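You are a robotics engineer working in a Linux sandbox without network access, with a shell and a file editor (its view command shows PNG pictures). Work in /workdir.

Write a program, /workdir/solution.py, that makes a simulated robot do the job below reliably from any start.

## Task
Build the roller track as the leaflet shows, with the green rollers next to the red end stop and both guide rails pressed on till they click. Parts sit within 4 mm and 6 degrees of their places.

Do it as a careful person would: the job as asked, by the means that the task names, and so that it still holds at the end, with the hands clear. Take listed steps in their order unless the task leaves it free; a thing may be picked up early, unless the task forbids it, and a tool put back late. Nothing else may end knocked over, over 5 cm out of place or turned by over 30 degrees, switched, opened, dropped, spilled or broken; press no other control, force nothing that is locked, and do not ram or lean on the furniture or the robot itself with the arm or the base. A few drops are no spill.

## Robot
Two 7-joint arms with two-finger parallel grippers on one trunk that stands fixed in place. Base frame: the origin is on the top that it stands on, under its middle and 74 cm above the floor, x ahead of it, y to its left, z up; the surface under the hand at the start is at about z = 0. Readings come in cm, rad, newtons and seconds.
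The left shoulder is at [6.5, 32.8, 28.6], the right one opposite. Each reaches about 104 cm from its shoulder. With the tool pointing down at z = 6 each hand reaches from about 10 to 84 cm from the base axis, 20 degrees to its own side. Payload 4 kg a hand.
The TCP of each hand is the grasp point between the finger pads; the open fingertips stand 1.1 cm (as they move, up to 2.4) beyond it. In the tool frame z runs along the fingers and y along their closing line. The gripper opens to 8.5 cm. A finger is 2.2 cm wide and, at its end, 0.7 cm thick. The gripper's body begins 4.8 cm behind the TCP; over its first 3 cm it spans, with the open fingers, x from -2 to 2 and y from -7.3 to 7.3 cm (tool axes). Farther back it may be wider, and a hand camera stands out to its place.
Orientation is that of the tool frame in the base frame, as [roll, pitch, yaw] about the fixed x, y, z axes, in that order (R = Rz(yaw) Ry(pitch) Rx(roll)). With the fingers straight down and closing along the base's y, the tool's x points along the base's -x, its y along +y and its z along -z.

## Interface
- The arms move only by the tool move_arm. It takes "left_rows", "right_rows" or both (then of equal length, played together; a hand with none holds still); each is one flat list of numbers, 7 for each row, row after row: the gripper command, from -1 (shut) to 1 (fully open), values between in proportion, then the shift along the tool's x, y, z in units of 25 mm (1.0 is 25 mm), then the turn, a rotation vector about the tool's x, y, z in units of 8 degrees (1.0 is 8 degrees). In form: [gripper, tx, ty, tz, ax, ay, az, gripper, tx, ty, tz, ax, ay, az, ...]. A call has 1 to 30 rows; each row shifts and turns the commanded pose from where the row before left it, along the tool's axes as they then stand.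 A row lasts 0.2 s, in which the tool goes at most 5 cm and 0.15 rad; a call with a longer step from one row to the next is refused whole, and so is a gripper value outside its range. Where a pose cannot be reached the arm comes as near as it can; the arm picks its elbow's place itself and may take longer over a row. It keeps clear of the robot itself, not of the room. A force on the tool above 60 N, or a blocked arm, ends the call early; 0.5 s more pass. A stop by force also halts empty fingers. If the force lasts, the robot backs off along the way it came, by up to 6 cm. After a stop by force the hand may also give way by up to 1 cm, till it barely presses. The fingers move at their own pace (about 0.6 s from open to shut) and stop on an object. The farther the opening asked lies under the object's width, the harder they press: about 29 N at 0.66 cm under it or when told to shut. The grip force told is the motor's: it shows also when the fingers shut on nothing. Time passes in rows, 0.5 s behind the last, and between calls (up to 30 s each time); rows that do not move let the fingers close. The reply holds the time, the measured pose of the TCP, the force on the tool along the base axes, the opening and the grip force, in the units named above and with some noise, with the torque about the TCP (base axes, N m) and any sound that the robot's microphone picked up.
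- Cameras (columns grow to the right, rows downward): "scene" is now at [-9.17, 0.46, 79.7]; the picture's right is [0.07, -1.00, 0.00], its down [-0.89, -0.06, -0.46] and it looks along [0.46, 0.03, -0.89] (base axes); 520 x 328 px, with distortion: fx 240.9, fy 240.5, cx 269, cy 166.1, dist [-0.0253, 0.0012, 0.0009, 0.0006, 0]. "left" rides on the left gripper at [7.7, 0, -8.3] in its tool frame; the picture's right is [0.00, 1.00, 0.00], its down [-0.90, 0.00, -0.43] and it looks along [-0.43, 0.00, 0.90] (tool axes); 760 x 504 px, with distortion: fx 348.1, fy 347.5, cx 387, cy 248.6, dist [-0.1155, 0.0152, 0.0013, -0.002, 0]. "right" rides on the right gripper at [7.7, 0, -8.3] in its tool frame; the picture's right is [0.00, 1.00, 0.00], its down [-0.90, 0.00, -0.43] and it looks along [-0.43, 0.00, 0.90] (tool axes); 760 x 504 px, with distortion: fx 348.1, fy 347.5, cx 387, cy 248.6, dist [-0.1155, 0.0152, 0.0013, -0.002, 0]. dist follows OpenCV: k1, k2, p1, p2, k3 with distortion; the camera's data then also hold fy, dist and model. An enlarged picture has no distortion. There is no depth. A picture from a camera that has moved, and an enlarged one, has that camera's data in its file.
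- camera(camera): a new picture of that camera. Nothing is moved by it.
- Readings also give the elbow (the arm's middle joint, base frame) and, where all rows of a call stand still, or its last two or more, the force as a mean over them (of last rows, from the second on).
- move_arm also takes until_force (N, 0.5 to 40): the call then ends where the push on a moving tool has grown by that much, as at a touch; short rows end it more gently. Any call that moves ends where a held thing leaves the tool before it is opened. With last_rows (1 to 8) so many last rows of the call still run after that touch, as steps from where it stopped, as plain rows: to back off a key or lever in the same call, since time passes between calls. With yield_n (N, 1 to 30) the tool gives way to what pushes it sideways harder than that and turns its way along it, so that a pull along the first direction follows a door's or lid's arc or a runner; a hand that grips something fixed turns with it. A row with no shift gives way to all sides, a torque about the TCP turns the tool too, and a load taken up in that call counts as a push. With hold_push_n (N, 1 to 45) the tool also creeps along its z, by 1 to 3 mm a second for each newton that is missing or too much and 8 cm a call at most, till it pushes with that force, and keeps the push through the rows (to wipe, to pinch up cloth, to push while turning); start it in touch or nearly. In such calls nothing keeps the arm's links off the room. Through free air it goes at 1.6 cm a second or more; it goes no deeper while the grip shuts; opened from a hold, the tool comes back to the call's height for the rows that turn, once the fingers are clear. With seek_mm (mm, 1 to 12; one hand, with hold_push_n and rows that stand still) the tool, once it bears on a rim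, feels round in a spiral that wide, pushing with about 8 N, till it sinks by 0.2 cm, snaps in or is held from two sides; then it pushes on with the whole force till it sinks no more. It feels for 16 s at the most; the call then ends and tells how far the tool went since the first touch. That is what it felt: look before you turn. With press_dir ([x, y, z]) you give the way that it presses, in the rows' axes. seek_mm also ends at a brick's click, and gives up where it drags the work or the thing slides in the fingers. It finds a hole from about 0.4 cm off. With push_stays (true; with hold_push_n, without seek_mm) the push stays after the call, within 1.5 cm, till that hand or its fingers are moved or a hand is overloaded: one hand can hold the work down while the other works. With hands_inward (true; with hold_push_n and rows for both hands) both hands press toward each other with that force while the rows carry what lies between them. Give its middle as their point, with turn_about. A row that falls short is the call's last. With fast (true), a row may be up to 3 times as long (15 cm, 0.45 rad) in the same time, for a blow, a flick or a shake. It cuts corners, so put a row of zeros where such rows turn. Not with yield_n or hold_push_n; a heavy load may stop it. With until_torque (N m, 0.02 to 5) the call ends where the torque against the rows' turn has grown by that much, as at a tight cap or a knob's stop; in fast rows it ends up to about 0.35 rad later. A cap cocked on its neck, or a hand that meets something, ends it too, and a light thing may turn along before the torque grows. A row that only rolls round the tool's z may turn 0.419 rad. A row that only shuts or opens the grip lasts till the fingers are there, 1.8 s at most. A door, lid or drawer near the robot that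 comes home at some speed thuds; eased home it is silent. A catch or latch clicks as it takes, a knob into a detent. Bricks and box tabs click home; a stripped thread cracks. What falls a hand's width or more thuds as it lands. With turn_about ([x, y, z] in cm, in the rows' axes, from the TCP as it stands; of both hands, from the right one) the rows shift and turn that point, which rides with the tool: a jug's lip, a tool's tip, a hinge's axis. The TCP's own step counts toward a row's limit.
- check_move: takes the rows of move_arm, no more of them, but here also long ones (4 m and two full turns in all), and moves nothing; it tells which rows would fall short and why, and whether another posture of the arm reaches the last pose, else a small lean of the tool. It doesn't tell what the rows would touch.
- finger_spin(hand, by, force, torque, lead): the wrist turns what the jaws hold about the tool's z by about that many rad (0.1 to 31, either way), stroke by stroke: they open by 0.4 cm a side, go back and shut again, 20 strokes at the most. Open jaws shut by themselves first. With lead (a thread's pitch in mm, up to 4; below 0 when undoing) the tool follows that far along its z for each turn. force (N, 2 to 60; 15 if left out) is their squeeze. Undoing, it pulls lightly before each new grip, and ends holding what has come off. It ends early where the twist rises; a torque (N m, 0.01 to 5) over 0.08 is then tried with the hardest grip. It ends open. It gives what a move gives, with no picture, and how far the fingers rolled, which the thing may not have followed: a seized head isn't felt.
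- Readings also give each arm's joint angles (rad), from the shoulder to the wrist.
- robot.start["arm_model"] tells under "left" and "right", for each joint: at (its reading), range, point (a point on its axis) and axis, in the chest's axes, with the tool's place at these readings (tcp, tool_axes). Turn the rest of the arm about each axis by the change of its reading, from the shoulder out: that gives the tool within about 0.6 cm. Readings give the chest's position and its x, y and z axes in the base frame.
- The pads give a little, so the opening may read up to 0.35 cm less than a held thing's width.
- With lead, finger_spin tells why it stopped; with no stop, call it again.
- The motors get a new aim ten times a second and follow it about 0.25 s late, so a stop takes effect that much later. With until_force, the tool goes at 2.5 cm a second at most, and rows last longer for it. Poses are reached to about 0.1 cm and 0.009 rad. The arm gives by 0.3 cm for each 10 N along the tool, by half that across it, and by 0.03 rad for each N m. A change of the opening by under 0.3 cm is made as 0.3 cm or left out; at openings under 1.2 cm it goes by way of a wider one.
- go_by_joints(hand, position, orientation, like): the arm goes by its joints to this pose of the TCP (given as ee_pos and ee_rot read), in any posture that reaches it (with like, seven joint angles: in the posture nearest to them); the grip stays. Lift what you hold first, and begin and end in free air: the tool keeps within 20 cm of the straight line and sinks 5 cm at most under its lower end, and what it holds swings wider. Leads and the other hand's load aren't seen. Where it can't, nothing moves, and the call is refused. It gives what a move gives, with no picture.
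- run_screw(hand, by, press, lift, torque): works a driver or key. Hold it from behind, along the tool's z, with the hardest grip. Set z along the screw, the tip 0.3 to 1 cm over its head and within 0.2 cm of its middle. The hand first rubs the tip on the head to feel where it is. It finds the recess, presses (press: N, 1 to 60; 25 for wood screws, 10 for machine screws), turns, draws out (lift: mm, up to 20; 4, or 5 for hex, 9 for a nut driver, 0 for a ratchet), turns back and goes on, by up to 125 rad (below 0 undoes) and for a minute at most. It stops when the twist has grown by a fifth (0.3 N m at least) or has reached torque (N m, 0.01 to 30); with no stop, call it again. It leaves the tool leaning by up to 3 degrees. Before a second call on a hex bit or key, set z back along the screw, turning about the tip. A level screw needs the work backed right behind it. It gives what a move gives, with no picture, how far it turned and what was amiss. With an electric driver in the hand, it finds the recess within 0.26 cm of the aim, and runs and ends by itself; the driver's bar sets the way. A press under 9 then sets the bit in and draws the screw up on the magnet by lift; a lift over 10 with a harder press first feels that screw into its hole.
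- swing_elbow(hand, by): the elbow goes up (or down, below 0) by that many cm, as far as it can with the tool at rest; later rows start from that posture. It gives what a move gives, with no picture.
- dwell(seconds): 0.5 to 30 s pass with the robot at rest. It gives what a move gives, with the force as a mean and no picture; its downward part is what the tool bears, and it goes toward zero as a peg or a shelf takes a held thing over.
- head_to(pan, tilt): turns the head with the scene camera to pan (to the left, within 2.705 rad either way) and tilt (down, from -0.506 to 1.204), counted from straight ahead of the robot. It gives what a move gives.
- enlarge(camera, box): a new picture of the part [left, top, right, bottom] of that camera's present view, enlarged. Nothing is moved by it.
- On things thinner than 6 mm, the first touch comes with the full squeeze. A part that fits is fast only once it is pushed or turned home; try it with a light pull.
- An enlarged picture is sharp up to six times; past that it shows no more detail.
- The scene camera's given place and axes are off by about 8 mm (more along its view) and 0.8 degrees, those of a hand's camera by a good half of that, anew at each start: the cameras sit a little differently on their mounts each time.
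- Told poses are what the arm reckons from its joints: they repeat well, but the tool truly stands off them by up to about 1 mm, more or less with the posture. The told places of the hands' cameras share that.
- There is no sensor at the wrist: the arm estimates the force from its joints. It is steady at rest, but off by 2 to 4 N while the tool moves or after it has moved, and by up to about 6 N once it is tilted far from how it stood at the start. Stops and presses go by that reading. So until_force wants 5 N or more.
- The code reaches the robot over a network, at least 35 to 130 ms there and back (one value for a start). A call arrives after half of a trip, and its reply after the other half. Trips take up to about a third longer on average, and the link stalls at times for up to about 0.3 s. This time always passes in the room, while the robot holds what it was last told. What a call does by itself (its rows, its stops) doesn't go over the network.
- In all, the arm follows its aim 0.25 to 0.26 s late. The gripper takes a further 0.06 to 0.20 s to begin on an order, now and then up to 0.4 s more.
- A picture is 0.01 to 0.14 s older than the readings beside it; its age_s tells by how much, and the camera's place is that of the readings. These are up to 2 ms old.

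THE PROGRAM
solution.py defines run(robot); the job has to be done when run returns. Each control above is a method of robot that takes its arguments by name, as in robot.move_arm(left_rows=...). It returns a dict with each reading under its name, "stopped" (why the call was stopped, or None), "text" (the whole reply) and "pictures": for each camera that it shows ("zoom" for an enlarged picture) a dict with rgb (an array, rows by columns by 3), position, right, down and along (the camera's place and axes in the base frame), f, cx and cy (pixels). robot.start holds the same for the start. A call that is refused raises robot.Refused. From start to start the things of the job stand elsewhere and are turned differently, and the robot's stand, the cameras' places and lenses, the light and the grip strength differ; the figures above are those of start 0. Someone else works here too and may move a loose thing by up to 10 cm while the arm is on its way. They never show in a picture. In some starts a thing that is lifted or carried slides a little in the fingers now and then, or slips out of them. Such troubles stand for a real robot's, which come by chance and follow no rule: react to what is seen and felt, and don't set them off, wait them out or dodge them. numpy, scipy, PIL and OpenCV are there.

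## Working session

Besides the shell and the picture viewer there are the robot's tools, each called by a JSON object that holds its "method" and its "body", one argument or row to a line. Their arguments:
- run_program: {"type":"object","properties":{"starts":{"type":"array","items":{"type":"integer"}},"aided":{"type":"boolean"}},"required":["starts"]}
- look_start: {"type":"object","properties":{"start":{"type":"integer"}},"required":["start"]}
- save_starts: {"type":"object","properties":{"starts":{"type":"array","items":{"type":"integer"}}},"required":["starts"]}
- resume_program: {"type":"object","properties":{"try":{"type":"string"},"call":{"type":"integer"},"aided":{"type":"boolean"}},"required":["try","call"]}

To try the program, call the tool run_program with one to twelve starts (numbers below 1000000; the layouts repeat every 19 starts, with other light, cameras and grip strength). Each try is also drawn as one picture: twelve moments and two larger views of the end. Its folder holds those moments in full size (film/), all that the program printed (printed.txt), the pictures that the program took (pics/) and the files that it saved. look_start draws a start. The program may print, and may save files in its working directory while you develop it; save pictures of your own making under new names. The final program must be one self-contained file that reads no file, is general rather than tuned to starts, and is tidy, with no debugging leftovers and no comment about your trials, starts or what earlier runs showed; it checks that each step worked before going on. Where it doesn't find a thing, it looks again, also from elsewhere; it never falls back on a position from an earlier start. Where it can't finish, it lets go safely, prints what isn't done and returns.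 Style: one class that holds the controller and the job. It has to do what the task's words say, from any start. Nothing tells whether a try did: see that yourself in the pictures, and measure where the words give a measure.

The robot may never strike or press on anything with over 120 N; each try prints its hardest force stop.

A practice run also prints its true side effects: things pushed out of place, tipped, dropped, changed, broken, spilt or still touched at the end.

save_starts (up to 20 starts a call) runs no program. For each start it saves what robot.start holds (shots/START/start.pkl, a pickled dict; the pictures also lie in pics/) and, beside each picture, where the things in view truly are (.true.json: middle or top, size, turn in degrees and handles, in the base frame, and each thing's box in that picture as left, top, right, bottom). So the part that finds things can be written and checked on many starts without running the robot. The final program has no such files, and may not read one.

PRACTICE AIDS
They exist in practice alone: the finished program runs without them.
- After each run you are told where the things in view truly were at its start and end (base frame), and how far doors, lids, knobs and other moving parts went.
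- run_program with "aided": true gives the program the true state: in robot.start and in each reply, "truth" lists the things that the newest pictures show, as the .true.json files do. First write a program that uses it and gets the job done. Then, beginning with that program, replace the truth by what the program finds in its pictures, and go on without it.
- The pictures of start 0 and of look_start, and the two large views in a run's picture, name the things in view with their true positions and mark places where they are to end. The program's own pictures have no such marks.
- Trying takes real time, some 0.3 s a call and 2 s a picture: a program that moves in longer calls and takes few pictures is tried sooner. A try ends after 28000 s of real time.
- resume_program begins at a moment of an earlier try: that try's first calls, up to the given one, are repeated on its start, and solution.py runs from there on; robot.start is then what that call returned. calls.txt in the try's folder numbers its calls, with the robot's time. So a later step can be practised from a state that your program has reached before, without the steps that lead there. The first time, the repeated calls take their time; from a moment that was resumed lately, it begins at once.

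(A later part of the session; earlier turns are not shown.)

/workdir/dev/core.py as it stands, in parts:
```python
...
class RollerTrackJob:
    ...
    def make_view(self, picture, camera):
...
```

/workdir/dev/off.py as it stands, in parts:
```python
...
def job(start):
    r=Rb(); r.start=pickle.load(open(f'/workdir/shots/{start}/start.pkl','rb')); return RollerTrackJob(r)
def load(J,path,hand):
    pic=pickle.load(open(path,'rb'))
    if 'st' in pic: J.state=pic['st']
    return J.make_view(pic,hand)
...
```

```bash
cd /workdir; grep -v go_by_joints runs/010_start0/printed.txt | cut -c1-190 | head -130; grep go_by runs/010_start0/printed.txt | head -8 | cut -c1-190
```

```text
  [1] t=2.0 swing_elbow left (36.29 28.28 35.11 | 0.0 -0.1 -0.0) F[0.5, 0.6, -0.9] o=8.52 g=0.0 j=[95, -11, 74, 100, 11, 82, 157] left hand out of reach, approached as far as the arm can: ro
  [3] t=7.5 swing_elbow right (37.65 0.85 37.13 | -0.0 0.0 -0.1) F[-0.1, 0.0, 0.0] o=8.52 g=0.0 j=[48, 20, 2, 69, 0, 90, 133] right hand out of reach, approached as far as the arm can: row 1
  [10] PIC 1 left (31.27 13.46 22.11 | 0.1 0.2 32.1)
  [12] PIC 2 left (31.30 13.48 15.14 | -0.0 0.3 32.2)
  [14] PIC 3 left (31.30 13.38 15.17 | 0.4 -0.0 122.0)
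  [16] PIC 4 left (31.39 13.42 15.14 | 0.2 -0.0 -148.1)
  [18] PIC 5 left (31.39 13.38 22.19 | 0.2 0.0 -148.1)
CAL left (-0.01 0.12 -0.37 | -0.3 -0.2 -0.0) (32.49 14.90 1.20 | -0.0 -0.0 0.1)
  [25] PIC 6 right (31.37 13.54 22.12 | -0.2 0.2 -8.3)
  [27] PIC 7 right (31.34 13.49 15.20 | -0.1 0.2 -8.4)
  [29] PIC 8 right (31.31 13.36 15.20 | 0.0 -0.0 -98.3)
  [31] PIC 9 right (31.16 13.47 15.16 | 0.3 -0.1 171.8)
  [33] PIC 10 right (31.18 13.46 22.26 | -0.0 0.0 171.8)
CAL right (0.01 -0.30 -0.77 | -0.2 -0.2 -0.2) (32.42 14.99 1.20 | 0.0 0.0 0.2)
STEP 0 steel t 65.9
  [38] PIC 11 scene 
  [40] PIC 12 left (39.96 33.44 20.97 | 0.0 -0.1 89.9)
      stop (26.52 34.86 3.67 | -0.0 -0.0 90.0) share 0.99 col 1.00 ok
      green (38.55 34.98 2.60 | 0.0 0.0 89.9) share 0.87 col 1.00 ok
      steel (44.55 34.97 2.61 | -0.0 -0.0 90.1) share 0.83 col 1.00 ok
      steel (32.54 34.95 2.60 | 0.0 -0.0 90.1) share 0.81 col 1.00 ok
      steel (51.67 23.73 2.60 | 0.0 0.0 90.0) share 0.42 col 1.00 NO
      steel (55.21 43.90 2.60 | 0.0 0.0 -0.6) share 0.33 col 1.00 NO
    loose [('stop', '(26.52 34.86 3.67 | -0.0 -0.0 90.0)'), ('green', '(38.55 34.98 2.60 | 0.0 0.0 89.9)'), ('steel', '(44.55 34.97 2.61 | -0.0 -0.0 90.1)'), ('steel', '(32.54 34.95 2.60 | 0
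  [45] PIC 13 right (39.95 -5.44 20.97 | 0.1 -0.2 -90.1)
      rail (33.43 -14.52 2.30 | 0.0 0.0 0.2) share 1.00 col 0.97 ok
      rail (33.45 -18.93 2.31 | 0.0 -0.0 -179.8) share 1.00 col 0.60 ok
      steel (50.40 -9.70 2.60 | 0.0 0.0 90.1) share 0.39 col 1.00 NO
      steel (50.37 -0.57 2.60 | -0.0 0.0 89.9) share 0.34 col 1.00 NO
      steel (50.41 -21.81 2.60 | -0.0 0.0 89.2) share 0.41 col 0.96 NO
      steel (53.69 -16.02 2.60 | -0.0 0.0 150.4) share 0.38 col 0.92 NO
      steel (58.02 -3.22 2.60 | -0.0 0.0 90.1) share 0.44 col 0.46 NO
      steel (52.49 3.64 2.60 | -0.0 -0.0 131.6) share 0.37 col 0.96 NO
    loose [('stop', '(26.52 34.86 3.67 | -0.0 -0.0 90.0)'), ('green', '(38.55 34.98 2.60 | 0.0 0.0 89.9)'), ('steel', '(44.55 34.97 2.61 | -0.0 -0.0 90.1)'), ('steel', '(32.54 34.95 2.60 | 0
  [48] PIC 14 right (39.94 -30.69 21.00 | 0.1 -0.0 -90.1)
      rail (33.35 -18.92 2.30 | -0.0 0.0 0.2) share 0.91 col 1.00 ok
      green (38.41 -29.56 2.62 | -0.0 0.0 90.1) share 0.79 col 1.00 ok
      steel (44.40 -29.59 2.62 | 0.0 0.0 90.1) share 0.77 col 1.00 ok
      steel (32.40 -29.63 2.62 | 0.0 0.0 90.2) share 0.65 col 1.00 ok
    loose [('stop', '(26.52 34.86 3.67 | -0.0 -0.0 90.0)'), ('green', '(38.55 34.98 2.60 | 0.0 0.0 89.9)'), ('steel', '(44.55 34.97 2.61 | -0.0 -0.0 90.1)'), ('steel', '(32.54 34.95 2.60 | 0
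  take right steel (44.40 -29.59 2.62 | -0.0 -0.0 -89.9) grip (0.00 0.00 1.50 | 0.0 -0.0 0.0) open 4.199999999999999 cost -0.6
  [50] t=104.2 move_arm right (44.36 -29.57 11.60 | 0.1 -0.1 -90.1) F[0.3, -1.7, 1.6] o=8.52 g=0.1 j=[5, 25, 0, 114, 0, 40, 85]
  [52] PIC 15 right (44.36 -29.65 11.62 | 0.1 -0.1 -90.1)
      steel (44.43 -29.58 2.59 | 0.0 0.0 -89.9) share 0.92 col 1.00 ok
  [54] t=110.2 move_arm right (44.40 -29.61 4.09 | 0.1 -0.1 -90.1) F[1.8, -0.4, 1.9] o=4.15 g=0.0 j=[4, 35, 0, 117, 0, 26, 84]
  [55] PIC 16 right (44.38 -29.69 4.11 | 0.0 -0.1 -90.1)
      steel (44.44 -29.59 2.60 | -0.0 0.1 -89.9) share 0.94 col 0.97 ok
  [62] PIC 17 right (21.52 14.85 11.81 | 0.1 -0.1 -90.1)
      steel (21.47 15.03 10.39 | -0.1 1.1 -89.8) share 0.84 col 1.00 ok
      inhand (0.15 0.04 1.43 | 0.2 -1.2 -0.3) frame (32.45 15.03 1.20 | 0.0 0.0 0.2)
  [64] PIC 18 right (21.58 14.82 9.35 | 0.1 -1.3 -90.1)
      steel (21.54 14.91 7.84 | -0.1 -0.7 -89.9) share 0.94 col 1.00 ok
      inhand (0.11 0.04 1.50 | 0.2 -0.6 -0.3) frame (32.46 15.08 1.22 | 0.0 0.0 0.1)
      misfit 0.11 -0.02
  [66] PIC 19 right (21.53 14.86 9.36 | 0.0 -0.8 -90.1)
      steel (21.48 15.11 8.08 | -0.2 1.5 -89.9) share 0.63 col 1.00 ok
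      inhand (0.21 0.04 1.28 | 0.2 -2.3 -0.3) frame (32.44 15.07 1.22 | 0.0 0.0 0.1)
      misfit 0.16 0.44
  [68] PIC 20 right (21.59 14.72 9.22 | 0.2 -2.1 -90.2)
      steel (21.55 14.80 7.71 | -0.0 -1.5 -89.9) share 0.94 col 1.00 ok
      inhand (0.11 0.04 1.50 | 0.2 -0.6 -0.3) frame (32.45 15.04 1.19 | 0.0 0.1 0.1)
      misfit 0.12 0.02
  [70] PIC 21 right (21.56 14.74 9.33 | 0.0 -0.6 -90.1)
      steel (21.51 15.01 8.07 | -0.2 1.8 -89.9) share 0.63 col 1.00 ok
      inhand (0.22 0.04 1.27 | 0.2 -2.4 -0.2) frame (32.46 15.04 1.22 | 0.0 0.1 0.1)
      misfit 0.15 0.45
  [71] t=127.9 move_arm right (21.55 14.94 6.18 | 0.1 -0.4 -90.1) F[-1.5, -1.8, 2.8] o=2.71 g=28.8 j=[70, 42, -2, 92, 2, 44, 15] TOUCH
  [72] PIC 22 right (21.51 14.86 6.19 | 0.0 -0.4 -90.1)
      steel (21.46 14.97 4.67 | -0.2 0.3 -89.9) share 1.00 col 1.00 ok
      inhand (0.10 0.04 1.52 | 0.2 -0.7 -0.2) frame (32.42 15.06 1.20 | 0.0 0.0 0.1)
      misfit 0.02 0.11
  [75] PIC 23 right (21.56 14.82 15.02 | 0.1 -0.4 -90.1)
      misfit 0.20 0.12
      steel (21.36 14.97 4.57 | 0.1 1.0 90.3) share 0.66 col 1.00 ok
STEP 1 steel t 130.8
  take right steel (32.40 -29.63 2.62 | -0.0 -0.0 -89.8) grip (0.00 0.00 1.50 | 0.0 -0.0 0.0) open 4.199999999999999 cost 5.2
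  [79] t=139.4 move_arm right (32.35 -29.61 11.66 | 0.0 -0.1 -89.9) F[0.9, -0.5, 0.6] o=3.43 g=0.0 j=[6, 13, -1, 134, 0, 31, 82]
  [81] PIC 24 right (32.37 -29.69 11.66 | -0.0 -0.1 -89.9)
      steel (32.44 -29.59 2.59 | 0.0 0.0 -89.9) share 0.79 col 1.00 ok
  [83] t=145.2 move_arm right (32.48 -29.60 4.11 | 0.0 -0.1 -89.9) F[1.5, -1.5, 0.0] o=4.15 g=0.1 j=[6, 28, 0, 139, 2, 12, 80]
  [84] PIC 25 right (32.42 -29.69 4.13 | -0.1 -0.2 -89.9)
      steel (32.42 -29.60 2.60 | 0.0 0.1 -89.8) share 1.00 col 0.98 ok
  [90] PIC 26 right (25.93 14.96 11.83 | -0.1 -0.2 -89.9)
      steel (25.88 15.21 10.58 | -0.2 2.3 -89.8) share 0.63 col 1.00 ok
      inhand (0.20 0.04 1.26 | 0.1 -2.4 -0.1) frame (32.41 14.99 1.22 | 0.0 0.1 0.3)
  [92] PIC 27 right (25.92 14.64 9.18 | 0.0 -2.4 -89.9)
      steel (25.87 14.70 7.69 | -0.1 -1.6 -89.8) share 0.86 col 1.00 ok
      inhand (0.10 0.04 1.48 | 0.1 -0.8 -0.1) frame (32.40 14.93 1.19 | 0.0 0.1 0.3)
      misfit 0.09 0.02
  [94] PIC 28 right (25.88 14.72 9.35 | -0.1 -1.0 -89.9)
      steel (25.83 14.98 8.13 | -0.2 1.7 -89.8) share 0.54 col 1.00 NO
Setback: it is not clear how the steel roller sits in the fingers
  [99] t=170.1 move_arm right (32.47 -29.81 4.17 | -0.1 -0.7 -89.9) F[0.7, -2.8, -1.0] o=2.71 g=29.0 j=[7, 27, 0, 139, 3, 13, 79] TOUCH
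STEP 1 steel t 172.2
  take right steel (32.42 -29.60 2.60 | 0.0 0.1 -89.8) grip (0.00 0.00 1.50 | 0.0 -0.0 0.0) open 4.199999999999999 cost 5.2
  [103] t=175.7 move_arm right (32.39 -29.61 11.53 | -0.2 0.1 -89.9) F[0.9, -2.2, 0.9] o=3.43 g=0.0 j=[4, 14, -3, 134, 1, 31, 81]
  [105] PIC 29 right (32.38 -29.71 11.66 | -0.3 0.1 -89.9)
      steel (32.38 -29.84 2.58 | 0.0 0.1 -89.8) share 0.75 col 1.00 ok
  [107] t=181.4 move_arm right (32.35 -29.83 4.11 | -0.3 0.1 -89.9) F[2.1, -1.9, -0.3] o=4.15 g=0.1 j=[5, 28, 0, 139, 0, 13, 82]
  [108] PIC 30 right (32.34 -29.92 4.13 | -0.3 0.1 -89.8)
      steel (32.41 -29.83 2.59 | 0.0 0.2 -89.7) share 0.98 col 0.98 ok
  [114] PIC 31 right (25.84 14.87 11.82 | -0.1 0.1 -89.8)
      steel (25.80 15.15 10.60 | 0.0 2.7 -89.7) share 0.60 col 1.00 ok
      inhand (0.22 0.05 1.23 | -0.1 -2.7 -0.1) frame (32.42 14.99 1.27 | 0.0 0.1 0.3)
  [116] PIC 32 right (25.91 14.59 9.15 | -0.3 -2.7 -89.8)
      steel (25.86 14.63 7.66 | -0.3 -2.0 -89.7) share 0.89 col 1.00 ok
      inhand (0.09 0.04 1.49 | -0.1 -0.6 -0.1) frame (32.42 14.97 1.22 | 0.1 0.1 0.3)
      misfit 0.17 0.04
  [118] PIC 33 right (25.88 14.75 9.45 | 0.0 -0.6 -89.9)
      steel (25.83 15.02 8.25 | 0.1 2.1 -89.7) share 0.54 col 1.00 NO
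Setback: it is not clear how the steel roller sits in the fingers
  [123] t=206.5 move_arm right (32.47 -29.97 4.12 | 0.1 -0.3 -89.9) F[1.4, -2.6, -0.2] o=2.71 g=28.3 j=[6, 28, 0, 139, 3, 12, 80] TOUCH
STEP 1 steel t 208.7
  take right steel (32.41 -29.83 2.59 | 0.0 0.2 -89.7) grip (0.00 0.00 1.50 | 0.0 -0.0 0.0) open 4.199999999999999 cost 5.3
  [127] t=212.0 move_arm right (32.39 -29.79 11.60 | -0.2 0.1 -89.8) F[0.2, -1.6, 1.1] o=3.43 g=0.2 j=[5, 14, 0, 134, 0, 31, 83]
  [129] PIC 34 right (32.38 -29.88 11.61 | -0.3 0.1 -89.8)
      steel (32.38 -30.02 2.58 | 0.0 0.2 -89.7) share 0.75 col 1.00 ok
  [131] t=217.6 move_arm right (32.38 -29.98 4.06 | -0.2 0.1 -89.8) F[0.9, -2.1, 0.5] o=4.15 g=0.1 j=[5, 28, 0, 139, 0, 12, 83]
  [132] PIC 35 right (32.38 -30.07 4.06 | -0.3 0.1 -89.8)
      steel (32.41 -30.01 2.60 | 0.0 0.3 -89.7) share 0.96 col 0.98 ok
  [138] PIC 36 right (25.86 14.87 11.75 | -0.3 0.1 -89.8)
      steel (25.80 15.08 10.52 | -0.2 2.0 -89.9) share 0.69 col 1.00 ok
      inhand (0.16 0.05 1.24 | -0.1 -2.0 0.1) frame (32.43 14.97 1.22 | 0.1 0.1 0.3)
  [140] PIC 37 right (25.92 14.63 9.15 | -0.3 -2.0 -89.4)
      steel (25.86 14.79 7.91 | -0.2 -0.0 -89.6) share 0.67 col 1.00 ok
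      inhand (0.16 0.05 1.24 | -0.1 -1.9 0.1) frame (32.41 14.97 1.22 | 0.0 0.1 0.2)
      misfit 0.03 -0.01
  [141] t=231.7 move_arm right (25.92 14.81 6.09 | -0.2 -1.2 -89.6) F[0.7, -0.3, 3.5] o=2.76 g=29.1 j=[66, 44, 0, 88, 1, 48, 22] TOUCH
  [142] PIC 38 right (25.91 14.74 6.09 | -0.3 -1.3 -89.6)
      steel (25.86 14.78 4.65 | -0.2 0.5 -89.7) share 0.97 col 1.00 ok
  [2] t=6.6 go_by_joints left (36.24 28.29 35.09 | -0.2 0.1 50.8) F[-0.5, -0.4, -0.1] o=8.52 g=0.0 j=[19, -1, 11, 99, 0, 81, 120]
  [4] t=8.9 go_by_joints right (37.69 0.87 37.14 | -0.0 0.0 -12.9) F[0.2, -2.7, 1.3] o=8.52 g=0.0 j=[47, 20, 1, 68, 0, 90, 120]
  [5] t=11.3 go_by_joints right (38.47 -14.15 33.42 | 0.1 0.3 -38.5) F[0.0, -1.0, -0.9] o=8.52 g=0.0 j=[29, 9, 0, 91, 0, 79, 111]
  [6] t=13.1 go_by_joints right (39.18 -29.07 29.75 | 0.1 0.1 -64.2) F[1.2, -0.2, 0.0] o=8.52 g=0.0 j=[8, 4, 2, 103, 0, 71, 109]
  [7] t=15.1 go_by_joints right (39.97 -44.02 25.96 | -0.1 -0.1 -90.0) F[0.6, -0.4, -0.8] o=8.52 g=0.0 j=[-16, 9, 1, 104, 0, 65, 108]
  [8] t=16.5 go_by_joints left (33.74 20.84 28.63 | 0.1 0.1 41.7) F[1.0, 0.4, 0.9] o=8.52 g=0.0 j=[26, 1, 3, 109, 0, 69, 115]
  [9] t=17.9 go_by_joints left (31.30 13.45 22.18 | -0.0 0.2 32.1) F[1.4, -0.2, 0.1] o=8.52 g=0.0 j=[33, 7, -3, 115, 0, 57, 110]
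  [11] t=20.4 go_by_joints left (31.33 13.54 15.17 | -0.1 0.2 32.2) F[0.4, 0.3, -0.7] o=8.52 g=0.0 j=[36, 14, -1, 122, 0, 42, 110]
```

```bash
cd /workdir; grep -v go_by_joints runs/010_start0/printed.txt | cut -c1-190 | sed -n 130,140p; ls runs/010_start0/pics/*.png | sed -n 20,46p | xargs -n1 basename | tr '\n' ' '; cat runs/010_start0/pics/$(ls runs/010_start0/pics | grep json | sed -n 30p); cd dev; cat >> off.py <<'E'
import glob,os
from types import SimpleNamespace
from PIL import Image
def replay(run,k):
    """job and view as they were at picture k (1-based) of a try"""
    run=glob.glob(f'/workdir/runs/{run}*')[0]
    L=pickle.load(open(run+'/log.pkl','rb'))[k-1]
    files=[f for f in sorted(glob.glob(run+'/pics/*.json')) if not os.path.basename(f).startswith('000') and 'true' not in f]
    f=files[k-1]; pic=json.load(open(f)); pic['rgb']=np.array(Image.open(f[:-5]+'.png').convert('RGB'))
    J=job(0); J.state=L['state']; J.mount=L['mount']; J.told_mount=L['told']; J.frame=L['frame']; J.fitted=L['fitted']; J.loose=L['loose']
    J.held=SimpleNamespace(**L['held']) if L['held'] else None
    return J,J.make_view(pic,L['camera'])
E
```

```text
      steel (25.86 14.78 4.65 | -0.2 0.5 -89.7) share 0.97 col 1.00 ok
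      inhand (0.03 0.05 1.44 | -0.1 -1.8 0.1) frame (32.44 14.99 1.20 | 0.0 0.1 0.3)
      misfit 0.11 0.14
  [145] PIC 39 right (25.90 14.72 14.98 | -0.3 -1.8 -89.6)
      misfit 0.10 0.07
      steel (25.83 14.89 4.59 | 0.1 0.4 90.3) share 0.50 col 1.00 NO
Setback: the steel roller is not in its seat
STEP 1 steel t 234.2
  take left steel (44.55 34.97 2.61 | -0.0 -0.0 90.1) grip (0.00 0.00 1.50 | 0.0 -0.0 0.0) open 4.199999999999999 cost 8.5
  [152] t=247.0 move_arm left (44.54 34.97 11.59 | -0.1 -0.0 90.0) F[1.4, -0.3, 0.2] o=8.52 g=0.0 j=[-4, 25, -1, 114, 0, 40, 92]
  [154] PIC 40 left (44.51 34.91 11.59 | 0.0 -0.1 90.0)
080_right.png 082_right.png 084_right.png 087_right.png 089_right.png 091_right.png 095_right.png 102_right.png 106_right.png 113_right.png 115_right.png 117_right.png 130_right.png 134_right.png 140_right.png 143_right.png 145_right.png 157_right.png 161_right.png 167_right.png 169_right.png 172_right.png 175_right.png 185_left.png 188_left.png 194_left.png 196_left.png {"position": [25.87, 22.74, 17.14], "right": [1.0, 0.0011, 0.0006], "down": [0.0007, -0.8844, 0.4668], "along": [0.0011, -0.4668, -0.8844], "f": 348.1, "cx": 387.0, "cy": 248.6, "fy": 347.5, "dist": [-0.1155, 0.0152, 0.0013, -0.002, 0], "model": "radial", "age_s": 0.125}
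```

```bash
cd /workdir; ls; ls runs; wc -l dev/*.py; sed -n 1,420p dev/core.py
```

```text
dev
pics
runs
shots
solution.py
start0
002_start0
003_start0
004_start0
005_start0
005_start2
005_start5
006_start0
007_start0
008_start0
009_start0
010_start0
   95 dev/base.py
   28 dev/col.py
  941 dev/core.py
   73 dev/fitgeo.py
   10 dev/geo.py
   27 dev/model.py
   11 dev/mont.py
   36 dev/off.py
   27 dev/t1.py
   13 dev/t2.py
   19 dev/t3.py
   44 dev/t4.py
   33 dev/t5.py
   62 dev/vis.py
   47 dev/wrap.py
 1466 total
"""Builds the roller track: steel rollers, green rollers, end stop, guide rails.

Lengths are in cm. A pose is a 4 x 4 matrix. A part's own axes are x along its
length, y across it and z along its holes, with the origin in its middle; the
frame's origin is under its middle, with x toward the end stop.
"""
import itertools
import re
from types import SimpleNamespace

import cv2
import numpy as np
from numpy.linalg import inv, norm
from scipy.spatial.transform import Rotation

HANDS = ('left', 'right')
SIDE = {'left': 1, 'right': -1}
SHOULDER = np.array([6.3, 33.0, 28.6])
UPPER_ARM, FOREARM, HAND_LENGTH = 42.1, 31.4, 31.0
FULL_OPENING = 8.52
BOARD_THICKNESS = 1.2
TRANSIT = 15.0                  # an empty hand travels with its TCP at least this high
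TOUCH = 7.0                     # N

HALF = {'steel': (6.1, 1.4, 1.4), 'green': (6.1, 1.4, 1.4), 'stop': (5.5, 0.9, 2.5),
        'rail': (15.3, 0.7, 1.1), 'frame': (15.5, 7.6, 2.2)}
NAME = {'steel': 'steel roller', 'green': 'green roller', 'stop': 'end stop', 'rail': 'guide rail'}
ROLLERS = ('steel', 'green')
HOLE_AT = {'stop': 3.5, 'rail': 13.8}
HOLE_RADIUS = 0.37
AXLE_END, AXLE_RADIUS, CAP_RADIUS, CHAMFER = 7.39, 0.38, 1.14, 0.4
WALL_IN, BAR_IN, SLOT_FLOOR, WALL_TOP, PIN_TOP = 6.2, 13.05, 3.0, 4.4, 5.7
SLOTS = 4.36 * (np.arange(6) - 2.5)
RAIL_AT, STOP_AT = 6.9, 14.3
AXLE_HEIGHT = 3.37

# Per kind: the TCP's places along the part, its height over the part's middle and the tool's leans
# in degrees, each with the first choice first.
ROLLER_GRIP = ((0, -1.5, 1.5, -3, 3), 1.5, (0, 15, -15, 28))
GRIP = {'steel': ROLLER_GRIP, 'green': ROLLER_GRIP, 'stop': ((0, -1.5, 1.5), 2.7, (22, 30, 10, 0, -15)),
        'rail': ((-5.8, -4.6, -7), 2.0, (0, 12, 24))}


def pose(position=(0, 0, 0), yaw=0.0, pitch=0.0, roll=0.0):
    """A pose from a position and angles in degrees."""
    result = np.eye(4)
    result[:3, :3] = Rotation.from_euler('xyz', [roll, pitch, yaw], degrees=True).as_matrix()
    result[:3, 3] = position
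    return result


def twist(values):
    """A pose from a shift and a rotation vector."""
    result = np.eye(4)
    result[:3, :3] = Rotation.from_rotvec(values[3:6]).as_matrix()
    result[:3, 3] = values[:3]
    return result


DOWN = pose(pitch=180)
ABOUT_FACE = pose(yaw=180)
EITHER_WAY = (np.eye(4), ABOUT_FACE)

# The leaflet's steps: the kind of part and its seat in the frame's axes.
STEPS = ([('steel', pose((x, 0, AXLE_HEIGHT), 90)) for x in SLOTS[:4]]
         + [('green', pose((x, 0, AXLE_HEIGHT), 90)) for x in SLOTS[4:]]
         + [('stop', pose((STOP_AT, 0, SLOT_FLOOR + HALF['stop'][2]), 90))]
         + [('rail', pose((0, y, WALL_TOP + HALF['rail'][2]))) for y in (RAIL_AT, -RAIL_AT)])
# How far above its seat a part first meets the frame or a pin.
ENTRY = {'steel': 2.6, 'green': 2.6, 'stop': PIN_TOP - SLOT_FLOOR, 'rail': PIN_TOP - WALL_TOP}


def raised(place, height):
    return pose((0, 0, height)) @ place


def carry(place, points):
    return points @ place[:3, :3].T + place[:3, 3]


def turn_between(a, b):
    """The rotation vector from a to b, in a's axes."""
    return Rotation.from_matrix(a[:3, :3].T @ b[:3, :3]).as_rotvec()


def heading(place):
    """The yaw in degrees, told by the y axis, so that it holds for a leaning tool too."""
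    return np.degrees(np.arctan2(-place[0, 1], place[1, 1]))


def wrap(angle, period=360):
    return (angle + period / 2) % period - period / 2


def posture(hand, tool):
    """The joint angles, in degrees, that reach a pose of the tool with the elbow straight up."""
    wrist = tool[:3, 3] - HAND_LENGTH * tool[:3, 2] - SHOULDER * [1, SIDE[hand], 1]
    bend = np.arccos(np.clip((wrist @ wrist - UPPER_ARM ** 2 - FOREARM ** 2) / (2 * UPPER_ARM * FOREARM), -1, 1))
    stoop = (np.arctan2(norm(wrist[:2]), wrist[2])
             - np.arctan2(FOREARM * np.sin(bend), UPPER_ARM + FOREARM * np.cos(bend)))
    bearing, stoop, bend = np.degrees([np.arctan2(wrist[1], wrist[0]), stoop, bend])
    from_forearm = inv(pose(yaw=bearing, pitch=stoop + bend)) @ tool @ ABOUT_FACE
    spin, nod, roll = Rotation.from_matrix(from_forearm[:3, :3]).as_euler('ZYZ', degrees=True)
    return np.array([-SIDE[hand] * bearing, stoop, 0, bend, SIDE[hand] * spin, nod, SIDE[hand] * roll])


def strain(hand, tool):
    """How awkward a pose of the tool is for an arm; over 100 where it is out of reach."""
    _, _, _, bend, spin, nod, roll = np.abs(posture(hand, tool))
    within_reach = 35 < bend < 142 and spin < 130 and 12 < nod < 112 and roll < 165
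    camera_outward = max(tool[0, 0], 0) * ramp(tool[0, 3], 25, 45)
    return (100 * (not within_reach) + (roll / 100) ** 2 + 4 * ramp(bend, 130, 142) + 4 * ramp(-nod, -35, -12)
            + 30 * camera_outward)


def ramp(values, low, high):
    return np.clip((values - low) / (high - low), 0, 1)


def line(a, b, count):
    """Edge samples, as rows of point and direction, along a straight edge."""
    a, b = np.array(a, float), np.array(b, float)
    share = (np.arange(count) + 0.8) / (count + 0.6)
    return np.hstack([a + share[:, None] * (b - a), np.tile((b - a) / norm(b - a), (count, 1))])


def circle(centre, radius, count, axis=2):
    """Edge samples round a circle that is square to one of the axes."""
    angle = np.arange(count) * 2 * np.pi / count
    u, v = np.eye(3)[(axis + 1) % 3], np.eye(3)[(axis + 2) % 3]
    cos, sin = np.cos(angle)[:, None], np.sin(angle)[:, None]
    return np.hstack([centre + radius * (cos * u + sin * v), cos * v - sin * u])


def flanks(a, b, radius, eye, count):
    """Edge samples along the two outlines of a cylinder, as seen from eye."""
    a, b = np.array(a, float), np.array(b, float)
    axis = (b - a) / norm(b - a)
    toward = eye - a - axis * ((eye - a) @ axis)
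    sine = min(radius / norm(toward), 0.99)
    toward /= norm(toward)
    across = np.cross(axis, toward) * np.sqrt(1 - sine ** 2)
    shifts = (radius * (sine * toward + across), radius * (sine * toward - across))
    return np.vstack([line(a + shift, b + shift, count) for shift in shifts])


def solids(kind):
    """Boxes (low and high corner) that stand for a part where it hides something."""
    if kind != 'frame':
        return np.array([[np.negative(HALF[kind]), HALF[kind]]])
    length, width = HALF['frame'][:2]
    boxes = [[(BAR_IN, -WALL_IN, 0), (length, WALL_IN, SLOT_FLOOR)],
             [(-length, WALL_IN, 0), (length, width, SLOT_FLOOR)]]
    for a, b in zip(np.r_[-length, SLOTS + 0.65], np.r_[SLOTS - 0.65, length]):
        boxes.append([(a, WALL_IN, SLOT_FLOOR), (b, width, WALL_TOP)])
    boxes = np.array(boxes)
    return np.sort(np.vstack([boxes, boxes * [-1, -1, 1]]), axis=1)


def hidden(eye, points, boxes):
    """Which of the points lie behind one of the boxes."""
    rays = points - eye
    length = norm(rays, axis=1, keepdims=True)
    rays = rays / length + 1e-9
    reach = (boxes[None] - eye) / rays[:, None, None]
    enter, leave = reach.min(2).max(2), reach.max(2).min(2)
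    return (np.minimum(leave, length) - np.maximum(enter, 0) > 0.06).any(1)


def frame_edges(eye):
    length, width = HALF['frame'][:2]
    edges = []
    for s in (-1, 1):
        edges += [line((-12.5, s * WALL_IN, 0), (12.5, s * WALL_IN, 0), 16),
                  line((-12, s * width, 0), (12, s * width, 0), 16)]
        for a, b in zip(np.r_[-length, SLOTS + 0.6], np.r_[SLOTS - 0.6, length]):
            edges += [line((a, s * y, WALL_TOP), (b, s * y, WALL_TOP), 5) for y in (WALL_IN, width)]
        for x in (-length, length):
            edges.append(line((x, s * WALL_IN, WALL_TOP), (x, s * width, WALL_TOP), 4))
        for x, sign in itertools.product(SLOTS, (-1, 1)):
            rim = x + sign * (0.45 if sign * (eye[0] - x) > 0 else 0.6)
            top = WALL_TOP - (0.2 if sign * (eye[0] - x) > 0 else 0.02)
            edges.append(line((rim, s * WALL_IN, top), (rim, s * width, top), 2))
        for x, z in itertools.product((BAR_IN, length), (0, SLOT_FLOOR)):
            edges.append(line((s * x, -WALL_IN, z), (s * x, WALL_IN, z), 12))
        for x, y, foot in ((HOLE_AT['rail'], RAIL_AT, WALL_TOP), (-HOLE_AT['rail'], RAIL_AT, WALL_TOP),
                           (STOP_AT, HOLE_AT['stop'], SLOT_FLOOR)):
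            edges += [flanks((x, s * y, foot + 0.3), (x, s * y, PIN_TOP - 0.3), 0.28, eye, 4),
                      circle((x, s * y, PIN_TOP - 0.05), 0.2, 8)]
    edges = np.vstack(edges)
    return edges[~hidden(eye, edges[:, :3], solids('frame'))]


def roller_edges(eye):
    length, radius = HALF['steel'][:2]
    edges = [flanks((0.8 - length, 0, 0), (length - 0.8, 0, 0), radius, eye, 22)]
    for s in (-1, 1):
        cap = (length, CAP_RADIUS) if s * eye[0] > length - 3 else (length - CHAMFER, radius - 0.02)
        for x, size, count in ((*cap, 32), (AXLE_END, AXLE_RADIUS - 0.02, 14)):
            rim = circle((s * x, 0, 0), size, count, axis=0)
            edges.append(rim[rim[:, 1:3] @ eye[1:] > 0.3 * size * norm(eye[1:])])
        edges.append(flanks((s * (length + 0.1), 0, 0), (s * AXLE_END, 0, 0), AXLE_RADIUS, eye, 5))
    edges = np.vstack(edges)
    body = np.array([[(-length, -1.25, -1.25), (length, 1.25, 1.25)]])
    return edges[~((np.abs(edges[:, 0]) > length + 0.01) & hidden(eye, edges[:, :3], body))]


def block_edges(kind, eye):
    x, y, z = HALF[kind]
    edges = []
    for a, b in itertools.product((-1, 1), repeat=2):
        edges += [line((-x, a * y, b * z), (x, a * y, b * z), int(20 + 4 * x)),
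                  line((a * x, -y, b * z), (a * x, y, b * z), 8),
                  line((a * x, b * y, -z), (a * x, b * y, z), 5)]
    edges = np.vstack(edges)
    edges = [edges[~hidden(eye, edges[:, :3], np.array([[(-x, -y, -z), (x, y, z)]]))]]
    if abs(eye[2]) > z + 2:
        edges += [circle((s * HOLE_AT[kind], 0, np.sign(eye[2]) * z), HOLE_RADIUS, 16) for s in (-1, 1)]
    return np.vstack(edges)


def edges_of(kind, eye):
    """The edges that a part shows to an eye, in the part's axes."""
    if kind == 'frame':
        return frame_edges(eye)
    return roller_edges(eye) if kind in ROLLERS else block_edges(kind, eye)


def fingertip(opening):
    """How far the fingertips stand beyond the TCP."""
    return np.sqrt(5.7 ** 2 - (opening / 2 - 0.49) ** 2) - 3.24


def gripper_hulls(opening):
    """Convex point sets, in the tool's axes, that cover the gripper."""
    y, tip = opening / 2, fingertip(opening)
    knuckle = tip - 4.35
    outlines = ((1.2, [(y - 0.05, tip + 0.1), (y + 0.9, tip + 0.1), (y + 1.9, knuckle + 1.8),
                       (y + 1.9, knuckle), (y - 0.05, knuckle)]),
                (2.0, [(y + 0.15, knuckle + 0.6), (y + 3.3, knuckle + 0.4), (y + 5.5, -6.0),
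                       (0.6 + y / 4, -6.0)]),
                (2.0, [(0, -5.5), (4, -5.5), (4, -7.0), (0, -7.0)]))
    return [np.array([(sx * x, sy * b, c) for sx in (-1, 1) for b, c in outline])
            for x, outline in outlines for sy in (-1, 1)]


def project(view, points):
    """Pixels of points that are given in the camera's axes."""
    depth = np.maximum(points[..., 2], 1e-3)
    x, y = points[..., 0] / depth, points[..., 1] / depth
    square = np.minimum(x * x + y * y, 4.0)
    k1, k2, p1, p2, k3 = view.dist
    gain = 1 + square * (k1 + square * (k2 + square * k3))
    bent = np.stack([x * gain + 2 * p1 * x * y + p2 * (square + 2 * x * x),
                     y * gain + 2 * p2 * x * y + p1 * (square + 2 * y * y)], -1)
    return np.clip(bent * view.focal + view.centre, -1e4, 1e4)


def sample(image, pixels):
    """An image's values at a grid of pixels; zero outside of it."""
    pixels = pixels.astype(np.float32)
    return cv2.remap(image, pixels[..., 0], pixels[..., 1], cv2.INTER_LINEAR)


def colour_maps(image):
    """How much each pixel looks like each kind of part, judged against the board's brown."""
    logs = np.log(image + 8)
    a, b = logs[..., 0] - logs[..., 1], logs[..., 2] - logs[..., 1]
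    brown = (a > 0.14) & (a < 0.45) & (b > -0.55) & (b < -0.14) & (logs[..., 1] > 4)
    a, b = a - np.median(np.r_[a[brown], 0.26]), b - np.median(np.r_[b[brown], -0.29])
    cool = 0.76 * b - 0.65 * a
    green = ramp(-a - b, 0.4, 0.65) * ramp(-a, 0.25, 0.45)
    blue = ramp(cool, 0.38, 0.52) * ramp(b, 0.15, 0.3)
    maps = {'stop': ramp(a, 0.42, 0.62), 'green': green, 'frame': blue,
            'rail': ramp(-b, 0.25, 0.45) * ramp(-np.abs(a), -0.45, -0.3),
            'steel': ramp(cool, 0.08, 0.2) * (1 - green) * (1 - blue * ramp(-logs[..., 1], -5, -4.6))}
    return {kind: values.astype(np.float32) for kind, values in maps.items()}


def edge_field(image):
    """Per pixel, twice the angle of the colour gradient, as a vector that is long at an edge."""
    gx = cv2.Sobel(image, cv2.CV_32F, 1, 0) / 8
    gy = cv2.Sobel(image, cv2.CV_32F, 0, 1) / 8
    field = np.dstack([(gx * gx - gy * gy).sum(2), 2 * (gx * gy).sum(2)])
    field = cv2.GaussianBlur(field, (0, 0), 0.8)
    return cv2.GaussianBlur(field / (norm(field, axis=2, keepdims=True) + 25), (0, 0), 1.2)


def find_edges(image, pixels, normals, radius):
    """Per pixel, the shift along its normal to the likeliest edge, and that edge's strength."""
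    steps = np.arange(-radius - 1.5, radius + 1.51, 0.5)
    across = pixels[:, None] + steps[None, :, None] * normals[:, None]
    along = (normals[:, ::-1] * [1, -1])[:, None]
    profile = sum(sample(image, across + shift * along) for shift in (-1.5, 0, 1.5)) / 3
    slope = norm(profile[:, 2:] - profile[:, :-2], axis=2)
    inner = slope[:, 1:-1]
    peak = (inner >= slope[:, :-2]) & (inner > slope[:, 2:])
    merit = peak * np.sqrt(inner) * np.exp(-0.5 * (steps[2:-2] / (0.8 * radius)) ** 2)
    best, row = merit.argmax(1), np.arange(len(pixels))
    before, top, after = (slope[row, best + k] for k in range(3))
    fine = 0.25 * np.clip((before - after) / np.minimum(before - 2 * top + after, -1e-6), -1, 1)
    return steps[best + 2] + fine, top * peak.any(1)


class RollerTrackJob:
    """The controller of the two arms and their cameras, and the job that it does."""

    def __init__(self, robot):
        self.robot = robot
        self.state = robot.start
        self.heard = []
        self.aim = {hand: self.tool(hand) for hand in HANDS}
        self.opening = {hand: FULL_OPENING for hand in HANDS}
        self.told_mount = {hand: inv(self.tool(hand)) @ self.camera_pose(robot.start['pictures'][hand])
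                           for hand in HANDS}
        self.mount = dict(self.told_mount)
        self.frame = {}         # the frame's pose, as each hand measures it
        self.loose = []         # (kind, pose) of the parts last seen lying about
        self.fitted = {}        # step number -> (kind, pose in the frame's axes)
        self.clicked = set()    # the steps whose rail has clicked
        self.held = None        # hand, kind, pose in the tool's axes and origin of the part in the fingers
        self.parked = set()

    # ------------------------------------------------------------------ motion

    def call(self, control, **arguments):
        self.state = getattr(self.robot, control)(**arguments)
        self.heard += re.findall(r'heard: (.*)', self.state['text'])

    def tool(self, hand):
        """The measured pose of a hand's TCP."""
        roll, pitch, yaw = np.degrees(self.state[hand + '_ee_rot'])
        return pose(self.state[hand + '_ee_pos'], yaw, pitch, roll)

    def move(self, hand, target, step=4.0, rest=0, **options):
        """Moves straight to target and rests there for some rows; gives why it was stopped, or None."""
        start = self.aim[hand]
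        shift, turn = start[:3, :3].T @ (target[:3, 3] - start[:3, 3]), turn_between(start, target)
        count = int(max(1, np.ceil(norm(shift) / step), np.ceil(norm(turn) / 0.13)))
        grip = 2 * self.opening[hand] / FULL_OPENING - 1
        rows = [[grip, *Rotation.from_rotvec(-turn * row / count).apply(shift) / count / 2.5,
                 *turn / count / np.radians(8)] for row in range(count)] + [[grip] + [0] * 6] * rest
        for first in range(0, len(rows), 30):
            self.call('move_arm', **{hand + '_rows': np.ravel(rows[first:first + 30]).tolist()}, **options)
            if 'out of reach' in self.state['text']:
                self.aim[hand] = self.tool(hand)
                return 'out of reach'
            if self.state['stopped']:
                self.aim[hand] = self.tool(hand)
                if norm(turn) < 1e-6:
                    self.aim[hand][:3, :3] = start[:3, :3]
                return self.state['stopped']
        self.aim[hand] = target
        return None

    def go(self, hand, target, **options):
        """A move that has to arrive."""
        stopped = self.move(hand, target, **options)
        if stopped:
            raise RuntimeError(f'the {hand} hand was stopped: {stopped}')

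    def set_opening(self, hand, opening):
        self.opening[hand] = opening
        self.move(hand, self.aim[hand])

    def settle(self, hand, target, point=(0, 0, 0)):
        """Goes to target and corrects what the arm misses by, at a point of the tool."""
        point = np.array(point, float)
        self.go(hand, target)
        for _ in range(4):
            tool = self.tool(hand)
            turn = turn_between(tool, target)
            miss = carry(target, point) - carry(tool, point)
            if norm(turn) > 0.011 or abs(turn[2]) > 0.0055 or norm(miss) > 0.3:
                self.aim[hand] = tool
                self.go(hand, target)
            elif norm(miss[:2]) > 0.06:
                self.go(hand, pose(miss) @ self.aim[hand])
            else:
                return
        if norm(self.tool(hand)[:3, 3] - target[:3, 3]) > 0.5:
            raise RuntimeError(f'the {hand} hand does not reach its pose')

    def lift(self, hand, height):
        """Straight up till the TCP is at least this high."""
        if self.aim[hand][2, 3] < height - 0.1:
            self.go(hand, raised(self.aim[hand], height - self.aim[hand][2, 3]))

    def lower(self, hand, depth, step=0.4):
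        """Straight down, ending at a touch; gives whether it touched."""
        return bool(self.move(hand, raised(self.aim[hand], -depth), step=step, until_force=TOUCH))

    def swing_to(self, hand, target):
        """Goes to target by the joints, and ends with the elbow up."""
        yaw, pitch, roll = Rotation.from_matrix(target[:3, :3]).as_euler('ZYX')
        self.call('go_by_joints', hand=hand, position=target[:3, 3].tolist(), orientation=[roll, pitch, yaw],
                  like=np.radians(posture(hand, target)).tolist())
        self.aim[hand] = self.tool(hand) if self.state['stopped'] else target
        if self.state['stopped']:
            raise RuntimeError(f'the {hand} hand was stopped: {self.state["stopped"]}')

    def travel(self, hand, target):
        """Goes through free air in short stages, the wrist turning the way that is open to it."""
        start = self.aim[hand]
        change = posture(hand, target) - posture(hand, start)
        swing = -SIDE[hand] * (change[0] + change[6])
        swing += wrap(heading(target) - heading(start) - swing)
        shift = target[:3, 3] - start[:3, 3]
        level = pose(yaw=-heading(start)) @ start
        lean = turn_between(level, pose(yaw=-heading(target)) @ target)
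        count = int(max(1, np.ceil(norm(shift) / 16), np.ceil(abs(swing) / 100)))
        for share in np.arange(1, count + 1) / count:
            stage = pose(yaw=heading(start) + share * swing) @ level @ twist(np.r_[0, 0, 0, share * lean])
            stage[:3, 3] = start[:3, 3] + share * shift
            self.swing_to(hand, stage)

    def raise_elbows(self):
        """Brings both arms, from whatever posture, to the one with the elbow up."""
        for hand in HANDS:
            self.lift(hand, 28)
```

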